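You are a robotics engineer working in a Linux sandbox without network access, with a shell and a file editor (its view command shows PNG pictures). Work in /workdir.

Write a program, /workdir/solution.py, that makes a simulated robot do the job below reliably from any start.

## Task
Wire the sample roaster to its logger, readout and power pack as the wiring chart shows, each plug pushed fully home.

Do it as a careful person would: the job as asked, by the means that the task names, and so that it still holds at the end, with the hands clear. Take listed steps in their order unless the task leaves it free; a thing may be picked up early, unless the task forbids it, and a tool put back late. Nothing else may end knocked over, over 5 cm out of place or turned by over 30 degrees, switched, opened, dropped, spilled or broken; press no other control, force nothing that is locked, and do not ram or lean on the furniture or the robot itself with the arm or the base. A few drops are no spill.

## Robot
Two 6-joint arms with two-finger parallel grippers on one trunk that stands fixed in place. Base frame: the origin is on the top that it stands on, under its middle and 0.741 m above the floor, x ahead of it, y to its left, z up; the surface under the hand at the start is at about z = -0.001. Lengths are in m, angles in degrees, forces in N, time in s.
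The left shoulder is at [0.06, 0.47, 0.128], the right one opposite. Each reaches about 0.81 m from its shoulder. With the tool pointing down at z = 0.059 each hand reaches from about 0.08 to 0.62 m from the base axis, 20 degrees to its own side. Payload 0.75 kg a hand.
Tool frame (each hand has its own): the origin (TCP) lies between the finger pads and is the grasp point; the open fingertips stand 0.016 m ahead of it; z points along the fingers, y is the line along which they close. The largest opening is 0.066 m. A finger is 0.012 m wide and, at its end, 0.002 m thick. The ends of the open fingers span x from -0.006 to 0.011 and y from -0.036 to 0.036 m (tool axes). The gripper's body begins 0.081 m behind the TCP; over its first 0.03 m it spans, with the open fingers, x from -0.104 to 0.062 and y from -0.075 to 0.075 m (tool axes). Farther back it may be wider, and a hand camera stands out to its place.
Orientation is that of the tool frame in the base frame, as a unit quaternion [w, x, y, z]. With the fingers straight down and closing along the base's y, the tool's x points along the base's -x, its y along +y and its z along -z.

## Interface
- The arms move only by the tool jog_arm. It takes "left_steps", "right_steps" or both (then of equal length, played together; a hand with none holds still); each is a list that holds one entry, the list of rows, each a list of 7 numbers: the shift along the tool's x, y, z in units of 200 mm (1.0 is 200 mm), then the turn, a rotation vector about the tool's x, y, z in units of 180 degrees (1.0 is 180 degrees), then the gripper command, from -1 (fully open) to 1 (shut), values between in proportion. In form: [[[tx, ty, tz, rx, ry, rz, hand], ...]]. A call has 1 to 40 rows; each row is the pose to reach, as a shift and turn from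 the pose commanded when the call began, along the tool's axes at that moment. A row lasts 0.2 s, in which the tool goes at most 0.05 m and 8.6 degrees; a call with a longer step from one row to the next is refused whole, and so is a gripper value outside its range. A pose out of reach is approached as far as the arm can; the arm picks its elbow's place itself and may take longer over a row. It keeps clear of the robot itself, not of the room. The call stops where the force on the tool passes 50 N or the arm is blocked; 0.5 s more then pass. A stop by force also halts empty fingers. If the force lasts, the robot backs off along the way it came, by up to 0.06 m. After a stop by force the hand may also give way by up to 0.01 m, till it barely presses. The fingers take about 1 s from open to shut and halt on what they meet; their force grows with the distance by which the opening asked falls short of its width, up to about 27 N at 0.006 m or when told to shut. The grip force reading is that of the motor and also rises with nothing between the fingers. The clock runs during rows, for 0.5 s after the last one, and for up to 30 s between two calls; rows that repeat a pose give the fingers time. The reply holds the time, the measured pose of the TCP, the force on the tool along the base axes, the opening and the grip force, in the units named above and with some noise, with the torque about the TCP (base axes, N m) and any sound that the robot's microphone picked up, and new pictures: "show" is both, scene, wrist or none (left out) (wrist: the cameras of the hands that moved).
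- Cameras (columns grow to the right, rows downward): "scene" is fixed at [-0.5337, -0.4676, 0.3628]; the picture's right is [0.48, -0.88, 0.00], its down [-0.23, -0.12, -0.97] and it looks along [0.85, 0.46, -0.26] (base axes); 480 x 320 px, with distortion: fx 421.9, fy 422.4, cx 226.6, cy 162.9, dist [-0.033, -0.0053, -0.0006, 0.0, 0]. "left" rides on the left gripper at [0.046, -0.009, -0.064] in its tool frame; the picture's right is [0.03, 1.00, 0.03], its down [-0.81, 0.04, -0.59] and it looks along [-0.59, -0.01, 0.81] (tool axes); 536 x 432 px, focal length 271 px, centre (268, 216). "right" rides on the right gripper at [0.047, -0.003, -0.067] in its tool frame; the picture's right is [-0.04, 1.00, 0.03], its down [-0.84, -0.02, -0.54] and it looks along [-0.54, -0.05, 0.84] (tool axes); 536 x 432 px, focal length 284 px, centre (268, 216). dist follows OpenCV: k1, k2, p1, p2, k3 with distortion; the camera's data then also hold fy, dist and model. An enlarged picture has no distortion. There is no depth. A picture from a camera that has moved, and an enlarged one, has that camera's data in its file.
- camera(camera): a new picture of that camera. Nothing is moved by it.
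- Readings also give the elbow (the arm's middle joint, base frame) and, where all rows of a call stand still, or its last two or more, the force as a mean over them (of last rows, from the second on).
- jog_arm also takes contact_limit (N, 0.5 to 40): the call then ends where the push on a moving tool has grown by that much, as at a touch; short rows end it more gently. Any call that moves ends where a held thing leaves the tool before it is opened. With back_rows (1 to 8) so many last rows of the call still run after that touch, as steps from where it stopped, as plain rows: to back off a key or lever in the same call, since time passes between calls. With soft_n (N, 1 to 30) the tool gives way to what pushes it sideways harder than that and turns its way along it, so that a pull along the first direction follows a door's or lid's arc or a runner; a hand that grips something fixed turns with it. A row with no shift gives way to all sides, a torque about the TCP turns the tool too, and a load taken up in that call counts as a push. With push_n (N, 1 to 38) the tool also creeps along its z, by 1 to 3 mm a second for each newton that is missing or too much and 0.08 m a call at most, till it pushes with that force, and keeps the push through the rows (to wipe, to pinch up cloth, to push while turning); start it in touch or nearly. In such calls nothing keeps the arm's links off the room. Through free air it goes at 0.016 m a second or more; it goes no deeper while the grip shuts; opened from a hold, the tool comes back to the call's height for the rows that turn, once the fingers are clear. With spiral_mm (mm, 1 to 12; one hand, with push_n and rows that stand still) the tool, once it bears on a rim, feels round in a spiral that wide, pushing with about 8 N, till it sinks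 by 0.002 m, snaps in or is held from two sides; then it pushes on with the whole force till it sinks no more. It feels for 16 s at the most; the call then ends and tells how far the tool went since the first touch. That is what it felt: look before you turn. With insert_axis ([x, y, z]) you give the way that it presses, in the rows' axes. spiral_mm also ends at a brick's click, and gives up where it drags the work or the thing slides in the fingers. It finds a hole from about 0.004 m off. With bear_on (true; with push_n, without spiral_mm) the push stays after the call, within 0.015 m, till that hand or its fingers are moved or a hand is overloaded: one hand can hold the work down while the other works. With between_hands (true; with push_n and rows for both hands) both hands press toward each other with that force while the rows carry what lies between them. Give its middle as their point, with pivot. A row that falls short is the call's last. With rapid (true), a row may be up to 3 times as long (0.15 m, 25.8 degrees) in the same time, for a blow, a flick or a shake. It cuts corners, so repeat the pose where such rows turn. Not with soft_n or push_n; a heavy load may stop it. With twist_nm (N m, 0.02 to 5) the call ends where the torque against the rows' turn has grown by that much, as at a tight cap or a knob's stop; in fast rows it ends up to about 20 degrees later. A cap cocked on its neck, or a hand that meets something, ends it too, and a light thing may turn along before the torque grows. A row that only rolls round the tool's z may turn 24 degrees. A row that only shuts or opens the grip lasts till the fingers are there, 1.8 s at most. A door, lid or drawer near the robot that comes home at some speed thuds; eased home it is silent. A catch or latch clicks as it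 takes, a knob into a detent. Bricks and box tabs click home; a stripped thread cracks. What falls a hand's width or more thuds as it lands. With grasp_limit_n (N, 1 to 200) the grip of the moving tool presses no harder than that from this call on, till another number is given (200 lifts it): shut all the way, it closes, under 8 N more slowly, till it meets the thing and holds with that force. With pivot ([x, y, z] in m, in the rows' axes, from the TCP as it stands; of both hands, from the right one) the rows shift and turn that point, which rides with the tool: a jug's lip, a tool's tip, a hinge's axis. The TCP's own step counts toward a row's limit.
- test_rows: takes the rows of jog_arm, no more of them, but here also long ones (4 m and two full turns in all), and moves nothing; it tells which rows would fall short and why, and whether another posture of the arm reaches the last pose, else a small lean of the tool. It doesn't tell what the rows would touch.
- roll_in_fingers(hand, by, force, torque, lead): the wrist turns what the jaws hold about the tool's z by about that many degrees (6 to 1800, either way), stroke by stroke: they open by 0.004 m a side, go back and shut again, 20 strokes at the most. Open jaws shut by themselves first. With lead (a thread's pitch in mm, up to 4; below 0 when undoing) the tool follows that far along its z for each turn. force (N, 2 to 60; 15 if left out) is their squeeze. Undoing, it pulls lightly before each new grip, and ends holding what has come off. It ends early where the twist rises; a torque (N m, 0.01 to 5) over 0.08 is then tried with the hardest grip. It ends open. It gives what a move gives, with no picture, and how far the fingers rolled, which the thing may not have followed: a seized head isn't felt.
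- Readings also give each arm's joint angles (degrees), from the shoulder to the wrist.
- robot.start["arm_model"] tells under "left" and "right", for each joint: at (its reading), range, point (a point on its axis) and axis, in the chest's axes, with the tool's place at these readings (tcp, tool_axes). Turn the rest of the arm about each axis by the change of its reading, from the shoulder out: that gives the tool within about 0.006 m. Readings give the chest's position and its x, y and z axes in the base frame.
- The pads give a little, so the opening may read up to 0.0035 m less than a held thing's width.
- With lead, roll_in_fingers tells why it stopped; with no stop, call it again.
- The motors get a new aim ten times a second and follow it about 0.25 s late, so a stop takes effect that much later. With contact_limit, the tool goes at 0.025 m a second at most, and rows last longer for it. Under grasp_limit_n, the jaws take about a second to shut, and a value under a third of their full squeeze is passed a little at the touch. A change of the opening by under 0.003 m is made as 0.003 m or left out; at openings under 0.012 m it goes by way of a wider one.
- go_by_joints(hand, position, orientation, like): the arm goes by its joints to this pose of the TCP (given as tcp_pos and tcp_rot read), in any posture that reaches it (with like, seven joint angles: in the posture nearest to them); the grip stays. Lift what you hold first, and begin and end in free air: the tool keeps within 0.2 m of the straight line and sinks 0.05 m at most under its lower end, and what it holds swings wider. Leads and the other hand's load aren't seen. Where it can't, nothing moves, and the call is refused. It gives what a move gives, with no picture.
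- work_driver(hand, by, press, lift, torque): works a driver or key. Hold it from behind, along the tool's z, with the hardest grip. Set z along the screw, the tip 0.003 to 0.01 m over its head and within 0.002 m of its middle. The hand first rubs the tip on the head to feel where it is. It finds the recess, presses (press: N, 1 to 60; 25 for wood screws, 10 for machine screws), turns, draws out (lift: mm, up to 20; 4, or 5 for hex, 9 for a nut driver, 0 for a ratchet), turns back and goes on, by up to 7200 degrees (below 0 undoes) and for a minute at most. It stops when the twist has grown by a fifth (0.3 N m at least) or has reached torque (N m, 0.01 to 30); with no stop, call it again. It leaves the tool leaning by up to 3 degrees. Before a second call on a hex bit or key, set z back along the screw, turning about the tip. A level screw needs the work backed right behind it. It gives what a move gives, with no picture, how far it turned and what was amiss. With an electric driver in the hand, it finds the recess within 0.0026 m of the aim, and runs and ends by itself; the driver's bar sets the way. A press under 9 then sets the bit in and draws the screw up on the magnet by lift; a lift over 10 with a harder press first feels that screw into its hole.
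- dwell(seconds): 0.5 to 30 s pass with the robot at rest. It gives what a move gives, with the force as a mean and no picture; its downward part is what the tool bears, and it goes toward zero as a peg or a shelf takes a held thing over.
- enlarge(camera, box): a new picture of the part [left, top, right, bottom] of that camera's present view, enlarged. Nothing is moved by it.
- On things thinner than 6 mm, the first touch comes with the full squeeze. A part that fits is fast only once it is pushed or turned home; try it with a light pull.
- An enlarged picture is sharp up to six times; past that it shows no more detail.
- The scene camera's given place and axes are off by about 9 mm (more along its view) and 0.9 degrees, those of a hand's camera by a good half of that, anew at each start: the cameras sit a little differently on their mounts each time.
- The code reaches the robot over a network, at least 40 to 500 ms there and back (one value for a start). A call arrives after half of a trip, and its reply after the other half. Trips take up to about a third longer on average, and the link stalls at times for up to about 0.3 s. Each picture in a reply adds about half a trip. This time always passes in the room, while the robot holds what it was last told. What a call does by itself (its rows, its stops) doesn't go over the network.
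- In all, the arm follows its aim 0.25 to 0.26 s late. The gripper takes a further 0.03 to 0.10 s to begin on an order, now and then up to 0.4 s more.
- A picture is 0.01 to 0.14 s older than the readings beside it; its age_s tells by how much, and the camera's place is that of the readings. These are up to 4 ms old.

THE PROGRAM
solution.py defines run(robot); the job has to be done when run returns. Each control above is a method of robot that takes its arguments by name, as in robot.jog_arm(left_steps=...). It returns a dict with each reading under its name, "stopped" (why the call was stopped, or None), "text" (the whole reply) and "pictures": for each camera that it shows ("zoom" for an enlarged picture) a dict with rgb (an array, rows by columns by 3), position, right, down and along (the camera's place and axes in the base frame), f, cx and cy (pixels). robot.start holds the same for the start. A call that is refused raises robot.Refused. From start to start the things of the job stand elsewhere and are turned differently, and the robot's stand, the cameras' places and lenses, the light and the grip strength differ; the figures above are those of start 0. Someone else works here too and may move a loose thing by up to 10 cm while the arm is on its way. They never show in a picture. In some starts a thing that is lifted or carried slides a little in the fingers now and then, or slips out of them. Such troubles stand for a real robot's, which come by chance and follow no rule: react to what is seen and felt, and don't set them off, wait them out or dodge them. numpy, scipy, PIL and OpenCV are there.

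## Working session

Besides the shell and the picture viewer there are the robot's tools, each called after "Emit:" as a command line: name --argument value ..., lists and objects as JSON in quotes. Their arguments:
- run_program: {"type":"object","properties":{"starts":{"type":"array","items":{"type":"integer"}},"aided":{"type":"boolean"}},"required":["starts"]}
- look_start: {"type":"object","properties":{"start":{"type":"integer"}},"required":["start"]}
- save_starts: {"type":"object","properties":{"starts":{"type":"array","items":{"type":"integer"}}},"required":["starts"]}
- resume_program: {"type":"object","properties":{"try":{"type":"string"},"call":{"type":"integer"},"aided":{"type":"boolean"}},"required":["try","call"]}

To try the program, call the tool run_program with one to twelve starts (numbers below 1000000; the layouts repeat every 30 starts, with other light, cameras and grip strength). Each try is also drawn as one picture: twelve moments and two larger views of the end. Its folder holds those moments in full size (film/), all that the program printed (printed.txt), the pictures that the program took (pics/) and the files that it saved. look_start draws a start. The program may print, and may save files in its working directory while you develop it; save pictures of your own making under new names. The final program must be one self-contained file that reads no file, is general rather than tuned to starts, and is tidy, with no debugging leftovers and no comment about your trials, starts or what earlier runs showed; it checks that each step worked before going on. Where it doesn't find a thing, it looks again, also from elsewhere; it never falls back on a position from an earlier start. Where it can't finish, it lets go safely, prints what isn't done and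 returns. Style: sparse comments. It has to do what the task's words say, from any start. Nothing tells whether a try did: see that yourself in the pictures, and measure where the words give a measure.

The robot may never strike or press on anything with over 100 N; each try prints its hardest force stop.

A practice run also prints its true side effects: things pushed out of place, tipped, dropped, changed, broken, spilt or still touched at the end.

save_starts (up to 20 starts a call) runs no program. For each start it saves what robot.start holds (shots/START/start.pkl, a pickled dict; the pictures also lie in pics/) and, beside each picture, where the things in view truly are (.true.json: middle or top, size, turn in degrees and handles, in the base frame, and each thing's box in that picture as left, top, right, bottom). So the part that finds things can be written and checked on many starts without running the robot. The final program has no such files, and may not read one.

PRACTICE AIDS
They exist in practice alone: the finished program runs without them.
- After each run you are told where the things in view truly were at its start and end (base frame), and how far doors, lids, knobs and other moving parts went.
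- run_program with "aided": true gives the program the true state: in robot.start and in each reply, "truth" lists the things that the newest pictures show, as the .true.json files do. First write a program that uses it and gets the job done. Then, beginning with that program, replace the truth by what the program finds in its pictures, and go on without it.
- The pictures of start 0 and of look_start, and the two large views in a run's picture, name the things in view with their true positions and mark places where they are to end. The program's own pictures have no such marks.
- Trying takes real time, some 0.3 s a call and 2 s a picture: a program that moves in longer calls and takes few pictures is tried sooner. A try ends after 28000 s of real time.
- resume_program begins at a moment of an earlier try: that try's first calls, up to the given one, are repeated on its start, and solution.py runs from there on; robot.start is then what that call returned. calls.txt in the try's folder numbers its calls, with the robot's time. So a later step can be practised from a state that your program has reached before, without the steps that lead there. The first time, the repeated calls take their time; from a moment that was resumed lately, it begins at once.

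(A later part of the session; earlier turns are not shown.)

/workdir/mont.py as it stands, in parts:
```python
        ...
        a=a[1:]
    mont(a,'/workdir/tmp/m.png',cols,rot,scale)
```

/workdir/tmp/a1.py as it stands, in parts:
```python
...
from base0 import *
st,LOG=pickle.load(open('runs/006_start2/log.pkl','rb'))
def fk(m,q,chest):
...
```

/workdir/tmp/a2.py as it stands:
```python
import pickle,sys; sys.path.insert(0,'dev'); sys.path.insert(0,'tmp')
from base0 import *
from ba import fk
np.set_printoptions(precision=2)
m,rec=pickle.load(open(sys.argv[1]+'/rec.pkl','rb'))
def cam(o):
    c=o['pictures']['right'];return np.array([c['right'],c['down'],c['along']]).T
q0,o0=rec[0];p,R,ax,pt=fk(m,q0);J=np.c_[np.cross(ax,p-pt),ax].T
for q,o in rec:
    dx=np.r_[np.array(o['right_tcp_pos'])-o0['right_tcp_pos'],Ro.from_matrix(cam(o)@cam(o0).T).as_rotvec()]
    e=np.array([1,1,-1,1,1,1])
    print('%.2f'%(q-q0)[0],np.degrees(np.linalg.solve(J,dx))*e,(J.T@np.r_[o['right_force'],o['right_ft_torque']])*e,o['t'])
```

```bash
cd /workdir; sed -i 's/^q0,o0=rec\[0\]/rec=rec[1:];q0,o0=rec[0]/' tmp/a2.py; python3 tmp/a2.py runs/007_start2
```

```text
0.00 [ 0. -0. -0. -0. -0.  0.] [-0.09 -1.01  0.78 -0.19 -0.09 -0.01] 6.0
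0.20 [0.06 0.35 0.05 0.39 0.32 0.02] [-1.15 -0.04 -1.16 -0.23  0.84 -0.06] 7.0
0.40 [ 0.34  0.4  -0.02  0.38  0.32  0.43] [-0.79 -0.77  0.14 -0.3   0.29 -0.04] 8.1
0.60 [0.56 0.53 0.06 0.41 0.39 0.7 ] [-0.51 -0.19 -0.64 -0.08  0.55 -0.06] 9.2
0.80 [0.8  0.86 0.16 0.96 0.9  0.79] [-0.64  0.36 -1.81  0.08  1.09 -0.1 ] 10.2
1.00 [1.03 1.   0.31 0.97 1.04 1.03] [-0.7   0.46 -1.9   0.11  1.14 -0.04] 11.3
1.20 [1.31 1.26 0.69 1.06 1.46 1.25] [-0.57  0.45 -1.29 -0.03  0.79 -0.08] 12.3
1.40 [1.47 1.36 0.76 1.06 1.42 1.59] [-0.17 -0.08 -0.78 -0.    0.6  -0.09] 13.4
1.60 [1.51 1.67 1.07 1.68 1.86 1.6 ] [-0.22  0.22 -1.97  0.27  1.21  0.02] 14.4
1.80 [1.68 1.77 1.12 1.75 1.84 1.83] [-0.7   0.5  -1.62 -0.01  1.   -0.05] 15.4
1.60 [1.68 1.76 1.09 1.83 1.83 1.84] [-0.25  0.28 -1.44  0.14  0.88 -0.01] 16.5
1.40 [1.68 1.75 1.1  1.61 1.84 1.76] [-0.52  0.   -1.14  0.15  0.82  0.1 ] 17.6
1.20 [1.56 1.79 1.13 1.48 1.28 1.6 ] [ 0.53 -0.29  0.72  0.15 -0.39  0.09] 18.6
1.00 [1.36 1.75 1.08 1.48 1.17 1.39] [ 0.04 -0.21  0.65 -0.02 -0.31  0.06] 19.6
0.80 [1.12 1.76 1.09 1.3  1.08 0.87] [-0.61  0.03  0.64 -0.18 -0.31  0.1 ] 20.7
0.60 [0.94 1.76 0.88 1.16 0.81 0.59] [ 0.4   0.16  1.27 -0.08 -0.92 -0.  ] 21.8
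0.40 [0.81 1.76 0.76 1.04 0.66 0.59] [ 0.26  0.38  0.98  0.02 -0.78  0.1 ] 22.8
0.20 [0.69 1.67 0.47 0.4  0.43 0.56] [ 0.66  0.27  1.72 -0.08 -1.3  -0.  ] 23.9
0.00 [0.36 1.61 0.52 0.44 0.44 0.24] [ 0.54  0.8   1.43 -0.02 -1.31  0.05] 24.9
-0.20 [ 0.35  1.41  0.28 -0.08  0.2   0.13] [ 0.85  0.17  1.73  0.06 -1.25  0.07] 26.0
-0.40 [-0.03  1.24  0.15 -0.1   0.09 -0.15] [ 0.66  0.35  1.58  0.03 -1.22  0.06] 27.0
-0.60 [-0.29  1.01 -0.05 -0.13  0.02 -0.41] [ 0.77  0.4   1.51  0.03 -1.19  0.06] 28.1
-0.60 [-0.29  1.01 -0.05 -0.13  0.02 -0.41] [ 0.58  0.54  1.22  0.04 -1.04  0.05] 29.1
-0.60 [-0.29  1.01 -0.05 -0.13  0.02 -0.41] [ 0.87  0.68  1.3   0.07 -1.15  0.03] 30.1
-0.60 [-0.29  1.01 -0.05 -0.13  0.02 -0.41] [ 0.86  0.75  1.32  0.12 -1.2   0.07] 31.2
-0.40 [-0.29  1.01 -0.05 -0.13  0.03 -0.41] [ 0.19  0.53  1.05 -0.1  -0.91 -0.  ] 32.2
-0.20 [-0.28  1.04 -0.03 -0.12  0.03 -0.39] [ 0.93 -0.01  1.46  0.02 -1.07 -0.04] 33.3
0.00 [-0.2   1.05  0.    0.3  -0.03 -0.22] [-0.13  0.2   0.67 -0.18 -0.56 -0.04] 34.4
0.20 [ 0.11  1.03 -0.01  0.56  0.35  0.05] [-0.61  0.17 -0.7  -0.11  0.41 -0.03] 35.4
0.40 [0.41 1.05 0.05 0.58 0.5  0.12] [-0.23  0.49 -0.67  0.04  0.23 -0.04] 36.5
0.60 [0.6  1.04 0.15 0.84 0.7  0.41] [-0.44  0.23 -1.47  0.11  0.92 -0.01] 37.5
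0.80 [0.76 1.07 0.25 0.88 0.79 0.38] [-0.67  0.23 -0.9  -0.06  0.53 -0.04] 38.6
1.00 [0.89 1.24 0.55 1.   1.12 0.92] [-0.57  0.3  -1.73  0.03  1.07 -0.09] 39.6
1.20 [1.18 1.31 0.61 1.   1.15 1.23] [-0.54  0.2  -1.66  0.03  1.08 -0.06] 40.7
1.40 [1.39 1.65 1.12 1.66 1.79 1.38] [-0.34  0.07 -1.63  0.18  1.05  0.01] 41.7
-0.10 [0.08 1.34 0.29 0.35 0.31 0.03] [ 0.28  0.07  1.67 -0.05 -1.13  0.1 ] 42.8
-0.10 [0.08 1.34 0.29 0.34 0.31 0.03] [ 0.58  0.46  1.41  0.08 -1.15  0.07] 43.8
-0.10 [0.08 1.34 0.29 0.34 0.31 0.03] [ 0.74  0.16  1.67  0.05 -1.2   0.09] 44.9
1.40 [1.25 1.54 1.01 1.59 1.68 1.07] [-0.34  0.65 -1.82  0.12  0.96 -0.09] 45.9
1.40 [1.25 1.54 1.02 1.59 1.68 1.07] [-0.6  -0.14 -1.35 -0.07  0.97 -0.1 ] 47.0
1.40 [1.25 1.54 1.02 1.59 1.68 1.07] [-0.65 -0.03 -1.52  0.    1.04 -0.06] 48.0
1.45 [1.25 1.61 1.13 1.59 1.77 1.18] [-0.74  0.09 -1.6  -0.02  1.07 -0.08] 49.1
1.50 [1.34 1.7  1.13 1.57 1.75 1.41] [-0.51  0.01 -1.34  0.04  0.97 -0.04] 50.1
1.55 [1.38 1.7  1.12 1.56 1.75 1.49] [-0.5   0.3  -1.06 -0.01  0.68 -0.04] 51.2
1.60 [1.49 1.71 1.21 1.59 1.83 1.45] [-0.38  0.29 -1.49  0.05  0.89 -0.09] 52.2
1.65 [1.58 1.72 1.13 1.57 1.79 1.59] [-0.73  0.18 -1.58 -0.    1.01 -0.1 ] 53.3
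1.70 [1.71 1.73 1.16 1.59 1.86 1.7 ] [-0.61  0.44 -1.87  0.11  1.1  -0.05] 54.4
1.65 [1.71 1.73 1.16 1.58 1.86 1.7 ] [-0.67  0.23 -1.1  -0.01  0.71 -0.03] 55.6
1.60 [1.71 1.72 1.16 1.58 1.86 1.7 ] [ 0.33 -0.05 -0.67  0.19  0.51  0.  ] 56.6
1.55 [1.71 1.72 1.16 1.58 1.86 1.7 ] [ 0.01 -0.23 -0.61  0.05  0.52 -0.02] 57.7
1.50 [1.71 1.72 1.15 1.58 1.85 1.71] [-0.46  0.25 -1.46  0.08  0.93 -0.02] 58.7
```

```bash
cd /workdir; cat > tmp/a3.py <<'EOF'
import pickle,sys,cv2; sys.path.insert(0,'dev'); sys.path.insert(0,'tmp')
from base0 import *
out=[]
for run,C,y in(('runs/006_start2',[0.582,-0.11,-0.004],-2),('runs/006_start1',[0.655,-0.067,-0.003],5)):
    X=pickle.load(open(run+'/ba.pkl','rb'))[7]
    W=Ro.from_euler('z',y,degrees=True).as_matrix();U=(X-C)@W*1000
    im=np.full((440,1500,3),255,np.uint8)
    for v in range(-250,451,50):
        cv2.line(im,(int((450-v)*1.4),0),(int((450-v)*1.4),440),(220,220,220));cv2.putText(im,str(v),(int((450-v)*1.4),12),0,.4,(0,0,0))
    for v in range(-200,101,50):
        cv2.line(im,(0,int((100-v)*1.4)),(1000,int((100-v)*1.4)),(220,220,220));cv2.putText(im,str(v),(0,int((100-v)*1.4)),0,.4,(0,0,0))
        cv2.line(im,(1330+int(v*1.4),0),(1330+int(v*1.4),440),(220,220,220));cv2.putText(im,str(v),(1330+int(v*1.4),12),0,.4,(0,0,0))
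    for v in range(0,301,50): cv2.line(im,(1030,430-int(v*1.4)),(1500,430-int(v*1.4)),(220,220,220));cv2.putText(im,str(v),(1010,430-int(v*1.4)),0,.4,(0,0,0))
    for u in U:
        if abs(u).max()>450 or u[1]<-260 or u[0]<-215: continue
        col=(0,0,255) if 4<u[2]<42 else (0,160,0) if u[2]<=4 else (255,100,0)
        cv2.circle(im,(int((450-u[1])*1.4),int((100-u[0])*1.4)),1,col,-1)
        cv2.circle(im,(1330+int(u[0]*1.4),430-int(u[2]*1.4)),1,(255,0,255) if u[1]>220 else col,-1)
    out.append(im)
cv2.imwrite('tmp/m.png',np.vstack(out))
EOF
python3 tmp/a3.py
```

```text
(no output)
```

View /workdir/tmp/m.png

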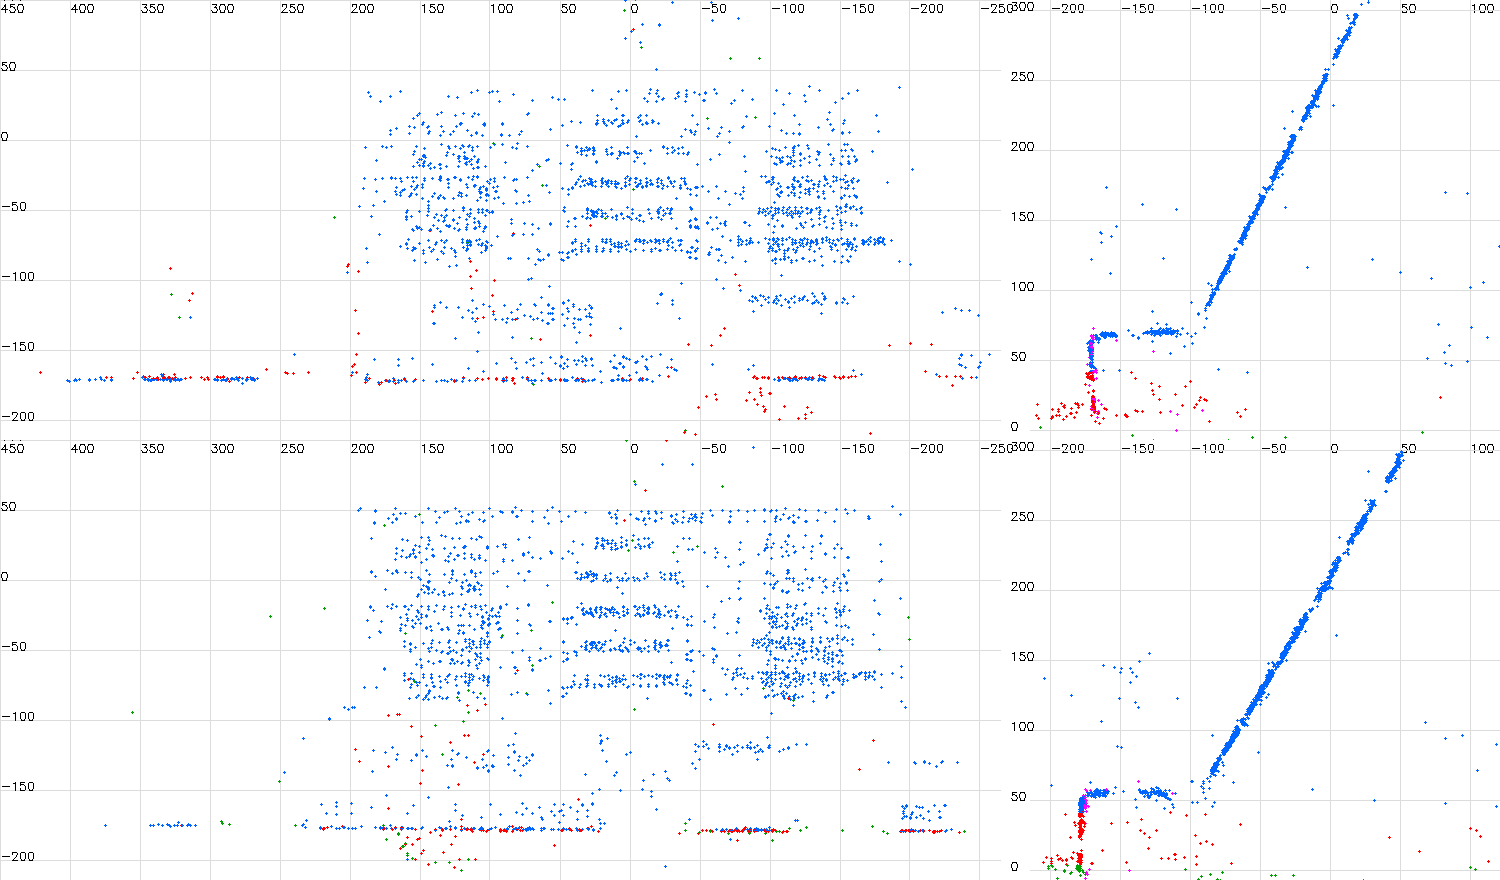

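```bash
cd /workdir
cat > dev/p1_core.py <<'EOF'
"""Wires the sample roaster to its logger, readout and power pack as the wiring chart shows."""
import itertools

import cv2
import numpy as np
from scipy import ndimage
from scipy.optimize import least_squares, linear_sum_assignment
from scipy.spatial.transform import Rotation

UP = np.array([0.0, 0.0, 1.0])
WIDE = 0.066
JOINTS = [0, 1, 3, 4, 5, 6]
# How far each joint trails its command because of friction.
DEAD_BAND = np.radians([0.18, 0.62, 0.40, 0.15, 0.12, 0.2])


class Trouble(Exception):
    """A step did not work out."""


# ---------------------------------------------------------------- geometry

def unit(v):
    v = np.asarray(v, float)
    return v / np.maximum(np.linalg.norm(v, axis=-1, keepdims=True), 1e-12)


def norm(v):
    return np.linalg.norm(v, axis=-1)


def turn(vector):
    return cv2.Rodrigues(np.array(vector, float))[0]


def turn_vector(matrix):
    return Rotation.from_matrix(matrix).as_rotvec()


def pose(axes=np.eye(3), place=(0, 0, 0)):
    result = np.eye(4)
    result[:3, :3], result[:3, 3] = axes, place
    return result


def inverse(frame):
    return pose(frame[:3, :3].T, -frame[:3, :3].T @ frame[:3, 3])


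def apply(frame, points):
    return np.asarray(points, float) @ frame[:3, :3].T + frame[:3, 3]


def shifted(frame, by):
    return pose(frame[:3, :3], frame[:3, 3] + by)


def heading(direction):
    return np.degrees(np.arctan2(direction[1], direction[0]))


def level_pose(place, yaw):
    return pose(turn(UP * np.radians(yaw)), place)


def tool_pose(place, yaw, lean, spin=0.0):
    """The camera faces along yaw; the fingers lean that way from straight down."""
    axes = turn(UP * np.radians(yaw)) @ turn([0, np.radians(180 - lean), 0])
    return pose(axes @ turn(UP * np.radians(spin)), place)


def meet(origins, rays):
    """The point nearest to all the rays."""
    across = np.eye(3) - rays[:, :, None] * rays[:, None, :]
    return np.linalg.solve(across.sum(0) + 1e-9 * np.eye(3), np.einsum('nij,nj->i', across, origins))


def sample(image, pixels):
    """Bilinear values at an array (rows, columns, 2) of pixel places."""
    grid = np.clip(pixels - 0.5, -1e4, 1e4).astype(np.float32)
    return cv2.remap(image, grid, None, cv2.INTER_LINEAR, borderMode=cv2.BORDER_CONSTANT)


def disc(radius):
    size = 2 * int(round(radius)) + 1
    return cv2.getStructuringElement(cv2.MORPH_ELLIPSE, (size, size))


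# ---------------------------------------------------------------- arms and cameras

def camera_pose(picture):
    axes = np.array([picture['right'], picture['down'], picture['along']]).T
    return pose(Rotation.from_matrix(axes).as_matrix(), picture['position'])


class Arm:
    """One arm. Joint values are as the motors read them; poses are the true ones."""

    def __init__(self, robot, name):
        self.robot, self.name = robot, name
        self.side = 1 if name == 'left' else -1
        start = robot.start
        model = start['arm_model'][name]
        chest = np.array(start['chest position'])
        self.axes = unit(np.array(model['axis'])[JOINTS])
        self.points = np.array(model['point'])[JOINTS] + chest
        self.limits = np.radians(model['range'])[JOINTS]
        tool_axes = Rotation.from_matrix(np.array(model['tool_axes']).T).as_matrix()
        self.rest = pose(tool_axes, model['tcp'] + chest)
        self.q = np.radians(model['at'])[JOINTS]
        self.given_mount = inverse(self.rest) @ camera_pose(start['pictures'][name])
        self.rest, self.axes, self.points = self.chain(-self.q)
        self.offset = np.zeros(6)
        self.mount = self.given_mount.copy()
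        self.lead = np.zeros(6)
        self.opening = self.width = WIDE
        self.size = start['pictures'][name]['rgb'].shape[1::-1]
        self.focal = start['pictures'][name]['f']

    def chain(self, q):
        """The tool's pose, and each joint's axis and a point on it."""
        axes, points, rotation, shift = [], [], np.eye(3), np.zeros(3)
        for axis, point, angle in zip(self.axes, self.points, q):
            axes.append(rotation @ axis)
            points.append(rotation @ point + shift)
            rotation = rotation @ turn(axis * angle)
            shift = points[-1] - rotation @ point
        return pose(rotation, shift) @ self.rest, np.array(axes), np.array(points)

    def tool(self, q=None):
        return self.chain((self.q if q is None else q) + self.offset)[0]

    def jacobian(self, q, place=None):
        tool, axes, points = self.chain(q)
        return np.c_[np.cross(axes, (tool[:3, 3] if place is None else place) - points), axes].T

    def polish(self, q, target):
        for _ in range(2):
            tool = self.chain(q)[0]
            error = np.r_[target[:3, 3] - tool[:3, 3], turn_vector(target[:3, :3] @ tool[:3, :3].T)]
            jacobian = self.jacobian(q)
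            q = q + np.linalg.solve(jacobian.T @ jacobian + 1e-6 * np.eye(6), jacobian.T @ error)
        return q

    def solve(self, target):
        """Joint values for a tool pose, elbow up and well clear of singular postures, or None."""
        def angle(a, b, axis):
            return np.arctan2(np.cross(a, b) @ axis, a @ b - (a @ axis) * (b @ axis))

        shoulder, elbow, wrist = self.points[[1, 2, 4]]
        reach = apply(target @ inverse(self.rest), wrist) - shoulder
        upper, lower = elbow - shoulder, wrist - elbow
        bend = (reach @ reach - upper @ upper - lower @ lower) / (2 * norm(upper) * norm(lower))
        if not -0.85 < bend < np.cos(np.radians(14)):
            return None
        q = np.zeros(6)
        q[0] = angle(np.cross(self.axes[1], UP), reach, self.axes[0])
        q[2] = np.arccos(bend) - angle(upper, lower, self.axes[2])
        q[1] = angle(upper + turn(self.axes[2] * q[2]) @ lower, turn(-self.axes[0] * q[0]) @ reach, self.axes[1])
        rest = self.rest[:3, :3]
        twist = rest @ self.chain(q)[0][:3, :3].T @ target[:3, :3] @ rest.T
        roll, pitch, spin = self.axes[3:]
        q[4] = np.arccos(np.clip(spin @ twist @ spin, -1, 1))
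        if q[4] < np.radians(14):
            return None
        q[3] = angle(turn(pitch * q[4]) @ spin, twist @ spin, roll)
        q[5] = angle(pitch, turn(-pitch * q[4]) @ turn(-roll * q[3]) @ twist @ pitch, spin)
        q = self.polish(q, target) - self.offset
        margin = np.radians(3) + np.abs(self.offset)
        return q if np.all((q > self.limits[:, 0] + margin) & (q < self.limits[:, 1] - margin)) else None

    def route(self, start, goal, count):
        """Joint values that take the TCP along a straight line while the wrist turns evenly."""
        first, last = self.tool(start)[:3, 3], self.tool(goal)[:3, 3]
        result = []
        for part in np.arange(1, count + 1) / count:
            q = start + part * (goal - start)
            for _ in range(4):
                jacobian = self.jacobian(q + self.offset)[:3, :3]
                error = first + part * (last - first) - self.tool(q)[:3, 3]
                q[:3] += np.linalg.solve(jacobian.T @ jacobian + 0.004 * np.eye(3), jacobian.T @ error)
                q[2] = max(q[2], min(start[2], goal[2]) - 0.05)
            result.append(q)
        return result

    def plan(self, targets, step):
        path = [self.q]
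        for target in targets:
            goal = self.solve(target)
            if goal is None:
                raise Trouble(f'the {self.name} arm cannot reach a pose')
            way = norm(target[:3, 3] - self.tool(path[-1])[:3, 3])
            count = int(np.ceil(max(way / step, np.abs(goal - path[-1]).max() / np.radians(9), 1)))
            while True:
                leg = self.route(path[-1], goal, count)
                tools = [self.tool(q) for q in [path[-1]] + leg]
                swing = max(norm(turn_vector(a[:3, :3].T @ b[:3, :3])) for a, b in zip(tools, tools[1:]))
                if swing < np.radians(6.5):
                    break
                count = int(count * swing / np.radians(6.3)) + 1
            path += leg
        return path[1:]

    def commands(self, path):
        """The path with each joint led by its dead band in the way that it goes."""
        lead, mark, result = self.lead.copy(), self.q.copy(), []
        for q in path:
            going = np.abs(q - mark) > np.radians(0.04)
            way = np.sign(q - mark)
            lead = np.where(going, way * np.maximum(DEAD_BAND, lead * way), lead)
            mark = np.where(going, q, mark)
            result.append(q + lead)
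        return result

    def note(self, reply):
        w, x, y, z = reply[self.name + '_tcp_rot']
        read = pose(Rotation.from_quat([x, y, z, w]).as_matrix(), reply[self.name + '_tcp_pos'])
        self.q = self.polish(np.radians(reply[self.name + '_joint angles'])[JOINTS], read)
        self.width = reply[self.name + '_grip_width']

    def send(self, commands, **options):
        """Plays joint commands as rows; self.lead keeps what the last one is ahead of the arm."""
        aim, grip = self.q + self.lead, float(np.clip(1 - 2 * self.opening / WIDE, -1, 1))
        for first in range(0, len(commands), 40):
            base, rows = inverse(self.chain(aim)[0]), []
            for aim in commands[first:first + 40]:
                step = base @ self.chain(aim)[0]
                rows.append(np.r_[step[:3, 3] / 0.2, turn_vector(step[:3, :3]) / np.pi, grip].tolist())
            reply = self.robot.jog_arm(**{self.name + '_steps': [rows]}, **options)
            self.note(reply)
            if reply['stopped'] or 'out of reach' in reply['text']:
                self.lead = np.zeros(6)
                return reply
        self.lead = aim - self.q
        return reply

    def follow(self, path, hold=1, **options):
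        before, commands = self.q, self.commands(path)
        reply = self.send(commands + commands[-1:] * hold, **options)
        if not reply['stopped']:
            # A joint that has moved trails by its dead band; the rest of the lead is sag.
            trust = 0.7 * np.clip(np.abs(self.q - before) / np.radians(2), 0, 1)
            self.lead += trust * (np.sign(commands[-1] - path[-1]) * DEAD_BAND - self.lead)
            self.lead = np.clip(self.lead, -DEAD_BAND - 0.008, DEAD_BAND + 0.008)
        return reply

    def go(self, *targets, step=0.035, opening=None, hold=1):
        path = self.plan(targets, step)
        if opening is not None:
            self.opening = opening
        reply = self.follow(path, hold)
        if reply['stopped'] or norm(self.tool()[:3, 3] - targets[-1][:3, 3]) > 0.025:
            raise Trouble(f'the {self.name} arm did not get where it was sent ({reply["stopped"]})')

    def set_fingers(self, opening, rows=3):
        self.opening = opening
        self.send([self.q + self.lead] * rows)

    def look(self, around=None, span=0.0):
        """A picture from this hand; enlarged to so many metres round a place if that is given."""
        if around is not None:
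            seen = apply(inverse(self.tool() @ self.mount), around)
            size = np.array(self.size, float)
            part = max(span * self.focal / max(seen[2], 0.01) / size[1], 1 / 6)
            if part < 0.9:
                half = size * part / 2
                middle = np.clip(size / 2 + self.focal * seen[:2] / seen[2], half, size - half)
                box = [int(round(v)) for v in (*(middle - half), *(middle + half))]
                return View(self, self.robot.enlarge(camera=self.name, box=box)['pictures']['zoom'])
        return View(self, self.robot.camera(camera=self.name)['pictures'][self.name])


class View:
    """A picture from a hand's camera, with the arm's posture at the time."""

    def __init__(self, arm, picture):
        self.arm, self.width = arm, arm.width
        self.rgb = np.ascontiguousarray(picture['rgb'], dtype=np.uint8)
        self.f, self.centre = picture['f'], np.array([picture['cx'], picture['cy']], float)
        if np.any(picture.get('dist', 0)):
            lens = np.array([[self.f, 0, picture['cx']], [0, picture.get('fy', self.f), picture['cy']], [0, 0, 1]])
            plain = lens.copy()
            plain[1, 1] = self.f
            self.rgb = cv2.undistort(self.rgb, lens, np.array(picture['dist'], float), None, plain)
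        self.q = arm.polish(arm.q, camera_pose(picture) @ inverse(arm.given_mount))
        self.update()

    def update(self):
        self.tool = self.arm.tool(self.q)
        self.pose = self.tool @ self.arm.mount
        self.place = self.pose[:3, 3]

    def project(self, points):
        seen = (np.asarray(points) - self.place) @ self.pose[:3, :3]
        return self.centre + self.f * seen[..., :2] / np.maximum(seen[..., 2:], 1e-4)

    def rays(self, pixels):
        flat = (np.asarray(pixels, float) - self.centre) / self.f
        return unit(np.concatenate([flat, np.ones_like(flat[..., :1])], -1)) @ self.pose[:3, :3].T

    def onto(self, pixels, point, normal):
        rays = self.rays(pixels)
        return self.place + rays * ((point - self.place) @ normal / (rays @ normal))[..., None]

    def clear(self, margin=0.002):
        """Mask of the pixels that the hand's own fingers leave free."""
        mask = np.ones(self.rgb.shape[:2], np.uint8)
        for side, part in itertools.product((1, -1), FINGER):
            corners = (part + [0, self.width / 2, 0]) * [1, side, 1]
            pixels = np.clip(self.project(apply(self.tool, corners)), -2e4, 2e4)
            cv2.fillConvexPoly(mask, cv2.convexHull(pixels.astype(np.int32)), 0)
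        return (cv2.distanceTransform(mask, cv2.DIST_L2, 3) > margin * self.f / 0.09).astype(np.uint8)


FINGER = [np.array([[0.011, 0, 0.016], [-0.006, 0, 0.016], [0.011, 0.003, 0.016], [-0.018, 0, -0.06],
                    [0.02, 0.04, -0.02], [0.02, 0.07, -0.025], [0.0, 0.07, -0.06]])]
EOF
cat > dev/devlib.py <<'EOF'
# offline helpers
import pickle, glob, sys, os, json
import numpy as np
np.set_printoptions(precision=4,suppress=True,linewidth=200)
for _f in sorted(glob.glob('/workdir/dev/p[0-9]*.py')): exec(compile(open(_f).read(),_f,'exec'))
class FakeRobot:
    def __init__(s,start): s.start=start
def save(name,rgb): cv2.imwrite('/workdir/tmp/'+name,np.clip(rgb,0,255).astype(np.uint8)[...,::-1] if rgb.ndim==3 else np.clip(rgb,0,255).astype(np.uint8))
def tile(ims,cols,name='m.png',scale=1):
    ims=[np.dstack([i]*3) if i.ndim==2 else i for i in ims]
    ims=[np.clip(i,0,255).astype(np.uint8) for i in ims]
    if scale!=1: ims=[cv2.resize(i,None,fx=scale,fy=scale,interpolation=cv2.INTER_AREA) for i in ims]
    h=max(i.shape[0] for i in ims);w=max(i.shape[1] for i in ims)
    W=np.zeros((h*((len(ims)+cols-1)//cols),w*cols,3),np.uint8)
    for k,i in enumerate(ims): W[k//cols*h:k//cols*h+i.shape[0],k%cols*w:k%cols*w+i.shape[1]]=i
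    save(name,W)
def flip(im,text=None):
    im=np.ascontiguousarray(im[::-1,::-1])
    if text is not None: cv2.putText(im,str(text),(4,22),0,0.7,(0,255,255),2)
    return im
EOF
cat > tmp/design.py <<'EOF'
import sys; sys.path.insert(0,'dev')
from devlib import *
st=pickle.load(open('shots/2/start.pkl','rb'))
X=pickle.load(open('runs/006_start1/ba.pkl','rb'))[7]
U=apply(inverse(level_pose([0.655,-0.067,0],5)),X);U=U[(U[:,0]>-.19)&(U[:,0]<.06)&(abs(U[:,1])<.45)&(U[:,2]>0)&(U[:,2]<.32)]
rng=np.random.default_rng(0);U=U[rng.choice(len(U),150,replace=False)]
U=np.r_[U,np.c_[np.full(12,-.175),rng.uniform(.27,.42,12),rng.uniform(.01,.05,12)]]
clouds=[apply(level_pose(c,y),U) for c,y in(([0.655,-0.067,0],5),([0.513,-0.207,0],-15),([0.56,-0.29,0],-12))]
for name in('right','left'):
    A=Arm(FakeRobot(st),name);s=A.side
    T=A.tool();print(np.degrees(A.solve(T)-A.q))
    def info(q,P):
        tool,ax,pt=A.chain(q);cam=tool@A.mount;Y=(P-cam[:3,3])@cam[:3,:3];u=Y[:,:2]/Y[:,2:]
        ok=(Y[:,2]>.05)&(abs(u[:,0])<.8)&(abs(u[:,1])<.64)&((u[:,1]<-.2)|(abs(u[:,0])<.33+.3*(u[:,1]+.2)))
        d=unit(P-cam[:3,3]);ok&=(d[:,0]>.6)
        Jp=np.zeros((len(P),2,3));Jp[:,0,0]=Jp[:,1,1]=1/Y[:,2];Jp[:,:,2]=-u/Y[:,2:];JX=Jp@cam[:3,:3].T*300/.4*ok[:,None,None]
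        M=np.concatenate([np.cross(ax[None],P[:,None]-pt[None]),np.tile(tool[:3,:3].T,(len(P),1,1)),np.cross(tool[:3,:3].T[None],(P-cam[:3,3])[:,None])],1)
        Jc=-JX@M.transpose(0,2,1)
        return np.einsum('nij,nik->jk',Jc,Jc),np.einsum('nij,nik->njk',Jc,JX),np.einsum('nij,nik->njk',JX,JX),ok.sum()
    C=[]
    while len(C)<500:
        spec=(round(rng.uniform(.2,.31),2),round(rng.uniform(-.34,.0) if s<0 else rng.uniform(-.04,.26),2),round(rng.uniform(.11,.3),2),int(rng.uniform(-60,50)/5)*5,int(rng.uniform(5,85)/5)*5,int(rng.choice([0,0,0,30,-30,60,-60,90,-90])))
        if spec[5] and spec[2]<.14: continue
        q=A.solve(tool_pose(spec[:3],*spec[3:]))
        if q is None or q[4]<.45 or q[4]>2 or q[2]<.75 or abs(q[3])>1.8 or abs(q[5])>2.6: continue
        w=A.chain(q)[2][4]
        if norm(w[:2])<.16: continue
        I=[info(q,P) for P in clouds]
        if min(i[3] for i in I)>25: C.append((spec,q,I))
    W=[]
    for p,y in(((.4,s*.1,.03),0),((.4,s*.3,.03),0),((.25,s*.25,.01),s*90),((.3,0,.01),90)):
        q=A.solve(tool_pose(p,y,30))
        if q is None: continue
        J=A.jacobian(q);W.append(np.c_[J[:3],np.zeros((3,6))]);W.append(np.c_[J[3:],np.zeros((3,6))]*.05)
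    W=np.vstack(W)
    def cost(S):
        t=0
        for k in range(3):
            H=sum(C[i][2][k][0] for i in S)+np.diag(1/np.r_[[.02]*3,[.05]*3,[.005]*3,[.008]*3]**2);B=sum(C[i][2][k][1] for i in S);D=sum(C[i][2][k][2] for i in S)+np.eye(3)
            H=H-(B@np.linalg.inv(D)@B.transpose(0,2,1)).sum(0)+np.diag([1e7]+[0]*11)
            t+=np.trace(W@np.linalg.solve(H,W.T))
        return np.sqrt(t/3/(len(W)/6))*1000
    S=list(range(9))
    for rep in range(2):
        for k in range(9): S[k]=min((i for i in range(len(C)) if i not in S[:k]+S[k+1:]),key=lambda i:cost(S[:k]+[i]+S[k+1:]))
    print(name,cost(list(range(9))),cost(S))
    best=min(itertools.permutations(S),key=lambda p:0) 
    Dm={(a,b):np.abs(C[a][1]-C[b][1]).max() for a in S for b in S};D0={a:np.abs(C[a][1]-A.q).max() for a in S}
    best=min(itertools.permutations(S),key=lambda p:D0[p[0]]+D0[p[-1]]+sum(Dm[x] for x in zip(p,p[1:])))
    for i in best: print(C[i][0],np.degrees(C[i][1]).round(),[int(j[3]) for j in C[i][2]])
EOF
time python3 tmp/design.py
```

```text
[-0. -0.  0.  0. -0. -0.]
right 0.45636022101150786 0.4298003219113908
(0.25, -0.01, 0.22, -10, 5, 0) [ 70.  30.  49.  -5. 101.  79.] [80, 56, 53]
(0.31, -0.0, 0.16, -30, 65, 0) [ 81.  51.  45. -62. 106. 104.] [90, 73, 77]
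(0.31, -0.24, 0.22, -35, 75, -90) [ 75.   6. 113. -67.  99.  34.] [86, 102, 91]
(0.24, -0.27, 0.19, -10, 80, -90) [ 93.  -8. 142. -74.  92.  46.] [139, 108, 88]
(0.31, -0.3, 0.19, 15, 65, 0) [ 59. -35. 152. -82.  39. 101.] [95, 82, 98]
(0.21, -0.2, 0.11, 20, 70, 0) [ 97.  -3. 150. -89.  66. 145.] [152, 117, 90]
(0.22, -0.25, 0.21, 20, 80, 0) [ 99. -28. 154. -88.  75. 125.] [77, 61, 57]
(0.2, -0.32, 0.24, 15, 50, -30) [ 94. -49. 139. -49.  82.  53.] [138, 114, 116]
(0.25, -0.32, 0.15, 45, 50, 0) [ 27. -51. 157.  30.  28. -39.] [134, 97, 75]
[-0. -0.  0.  0. -0. -0.]
left 0.6828045085815877 0.4472645156514585
(0.3, 0.05, 0.14, 40, 35, 90) [ 73.  35.  63. -32.  97.  23.] [61, 36, 27]
(0.29, 0.23, 0.21, -55, 50, -30) [ 39. -32. 136.  26.  29.  -4.] [133, 40, 31]
(0.27, 0.18, 0.17, -35, 60, 0) [ 70. -21. 143. -84.  30. 103.] [136, 53, 58]
(0.31, 0.18, 0.2, -30, 65, -30) [ 65. -19. 138. -89.  31. 136.] [105, 31, 29]
(0.21, 0.08, 0.12, -30, 65, 0) [ 91.   6. 130. -91.  53. 130.] [129, 101, 101]
(0.22, 0.24, 0.17, -20, 80, 30) [ 99. -17. 156. -92.  75. 109.] [124, 50, 46]
(0.21, 0.21, 0.11, -15, 65, 0) [ 97.  -5. 148. -80.  65. 138.] [127, 46, 37]
(0.2, 0.21, 0.24, -20, 50, -30) [ 91. -28. 128. -51.  69. 116.] [131, 44, 44]
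(0.23, 0.02, 0.3, -10, 20, 0) [ 77.  22.  47. -19. 102.  62.] [147, 66, 61]
real	0m13.598s
user	0m13.609s
sys	0m0.104s
```

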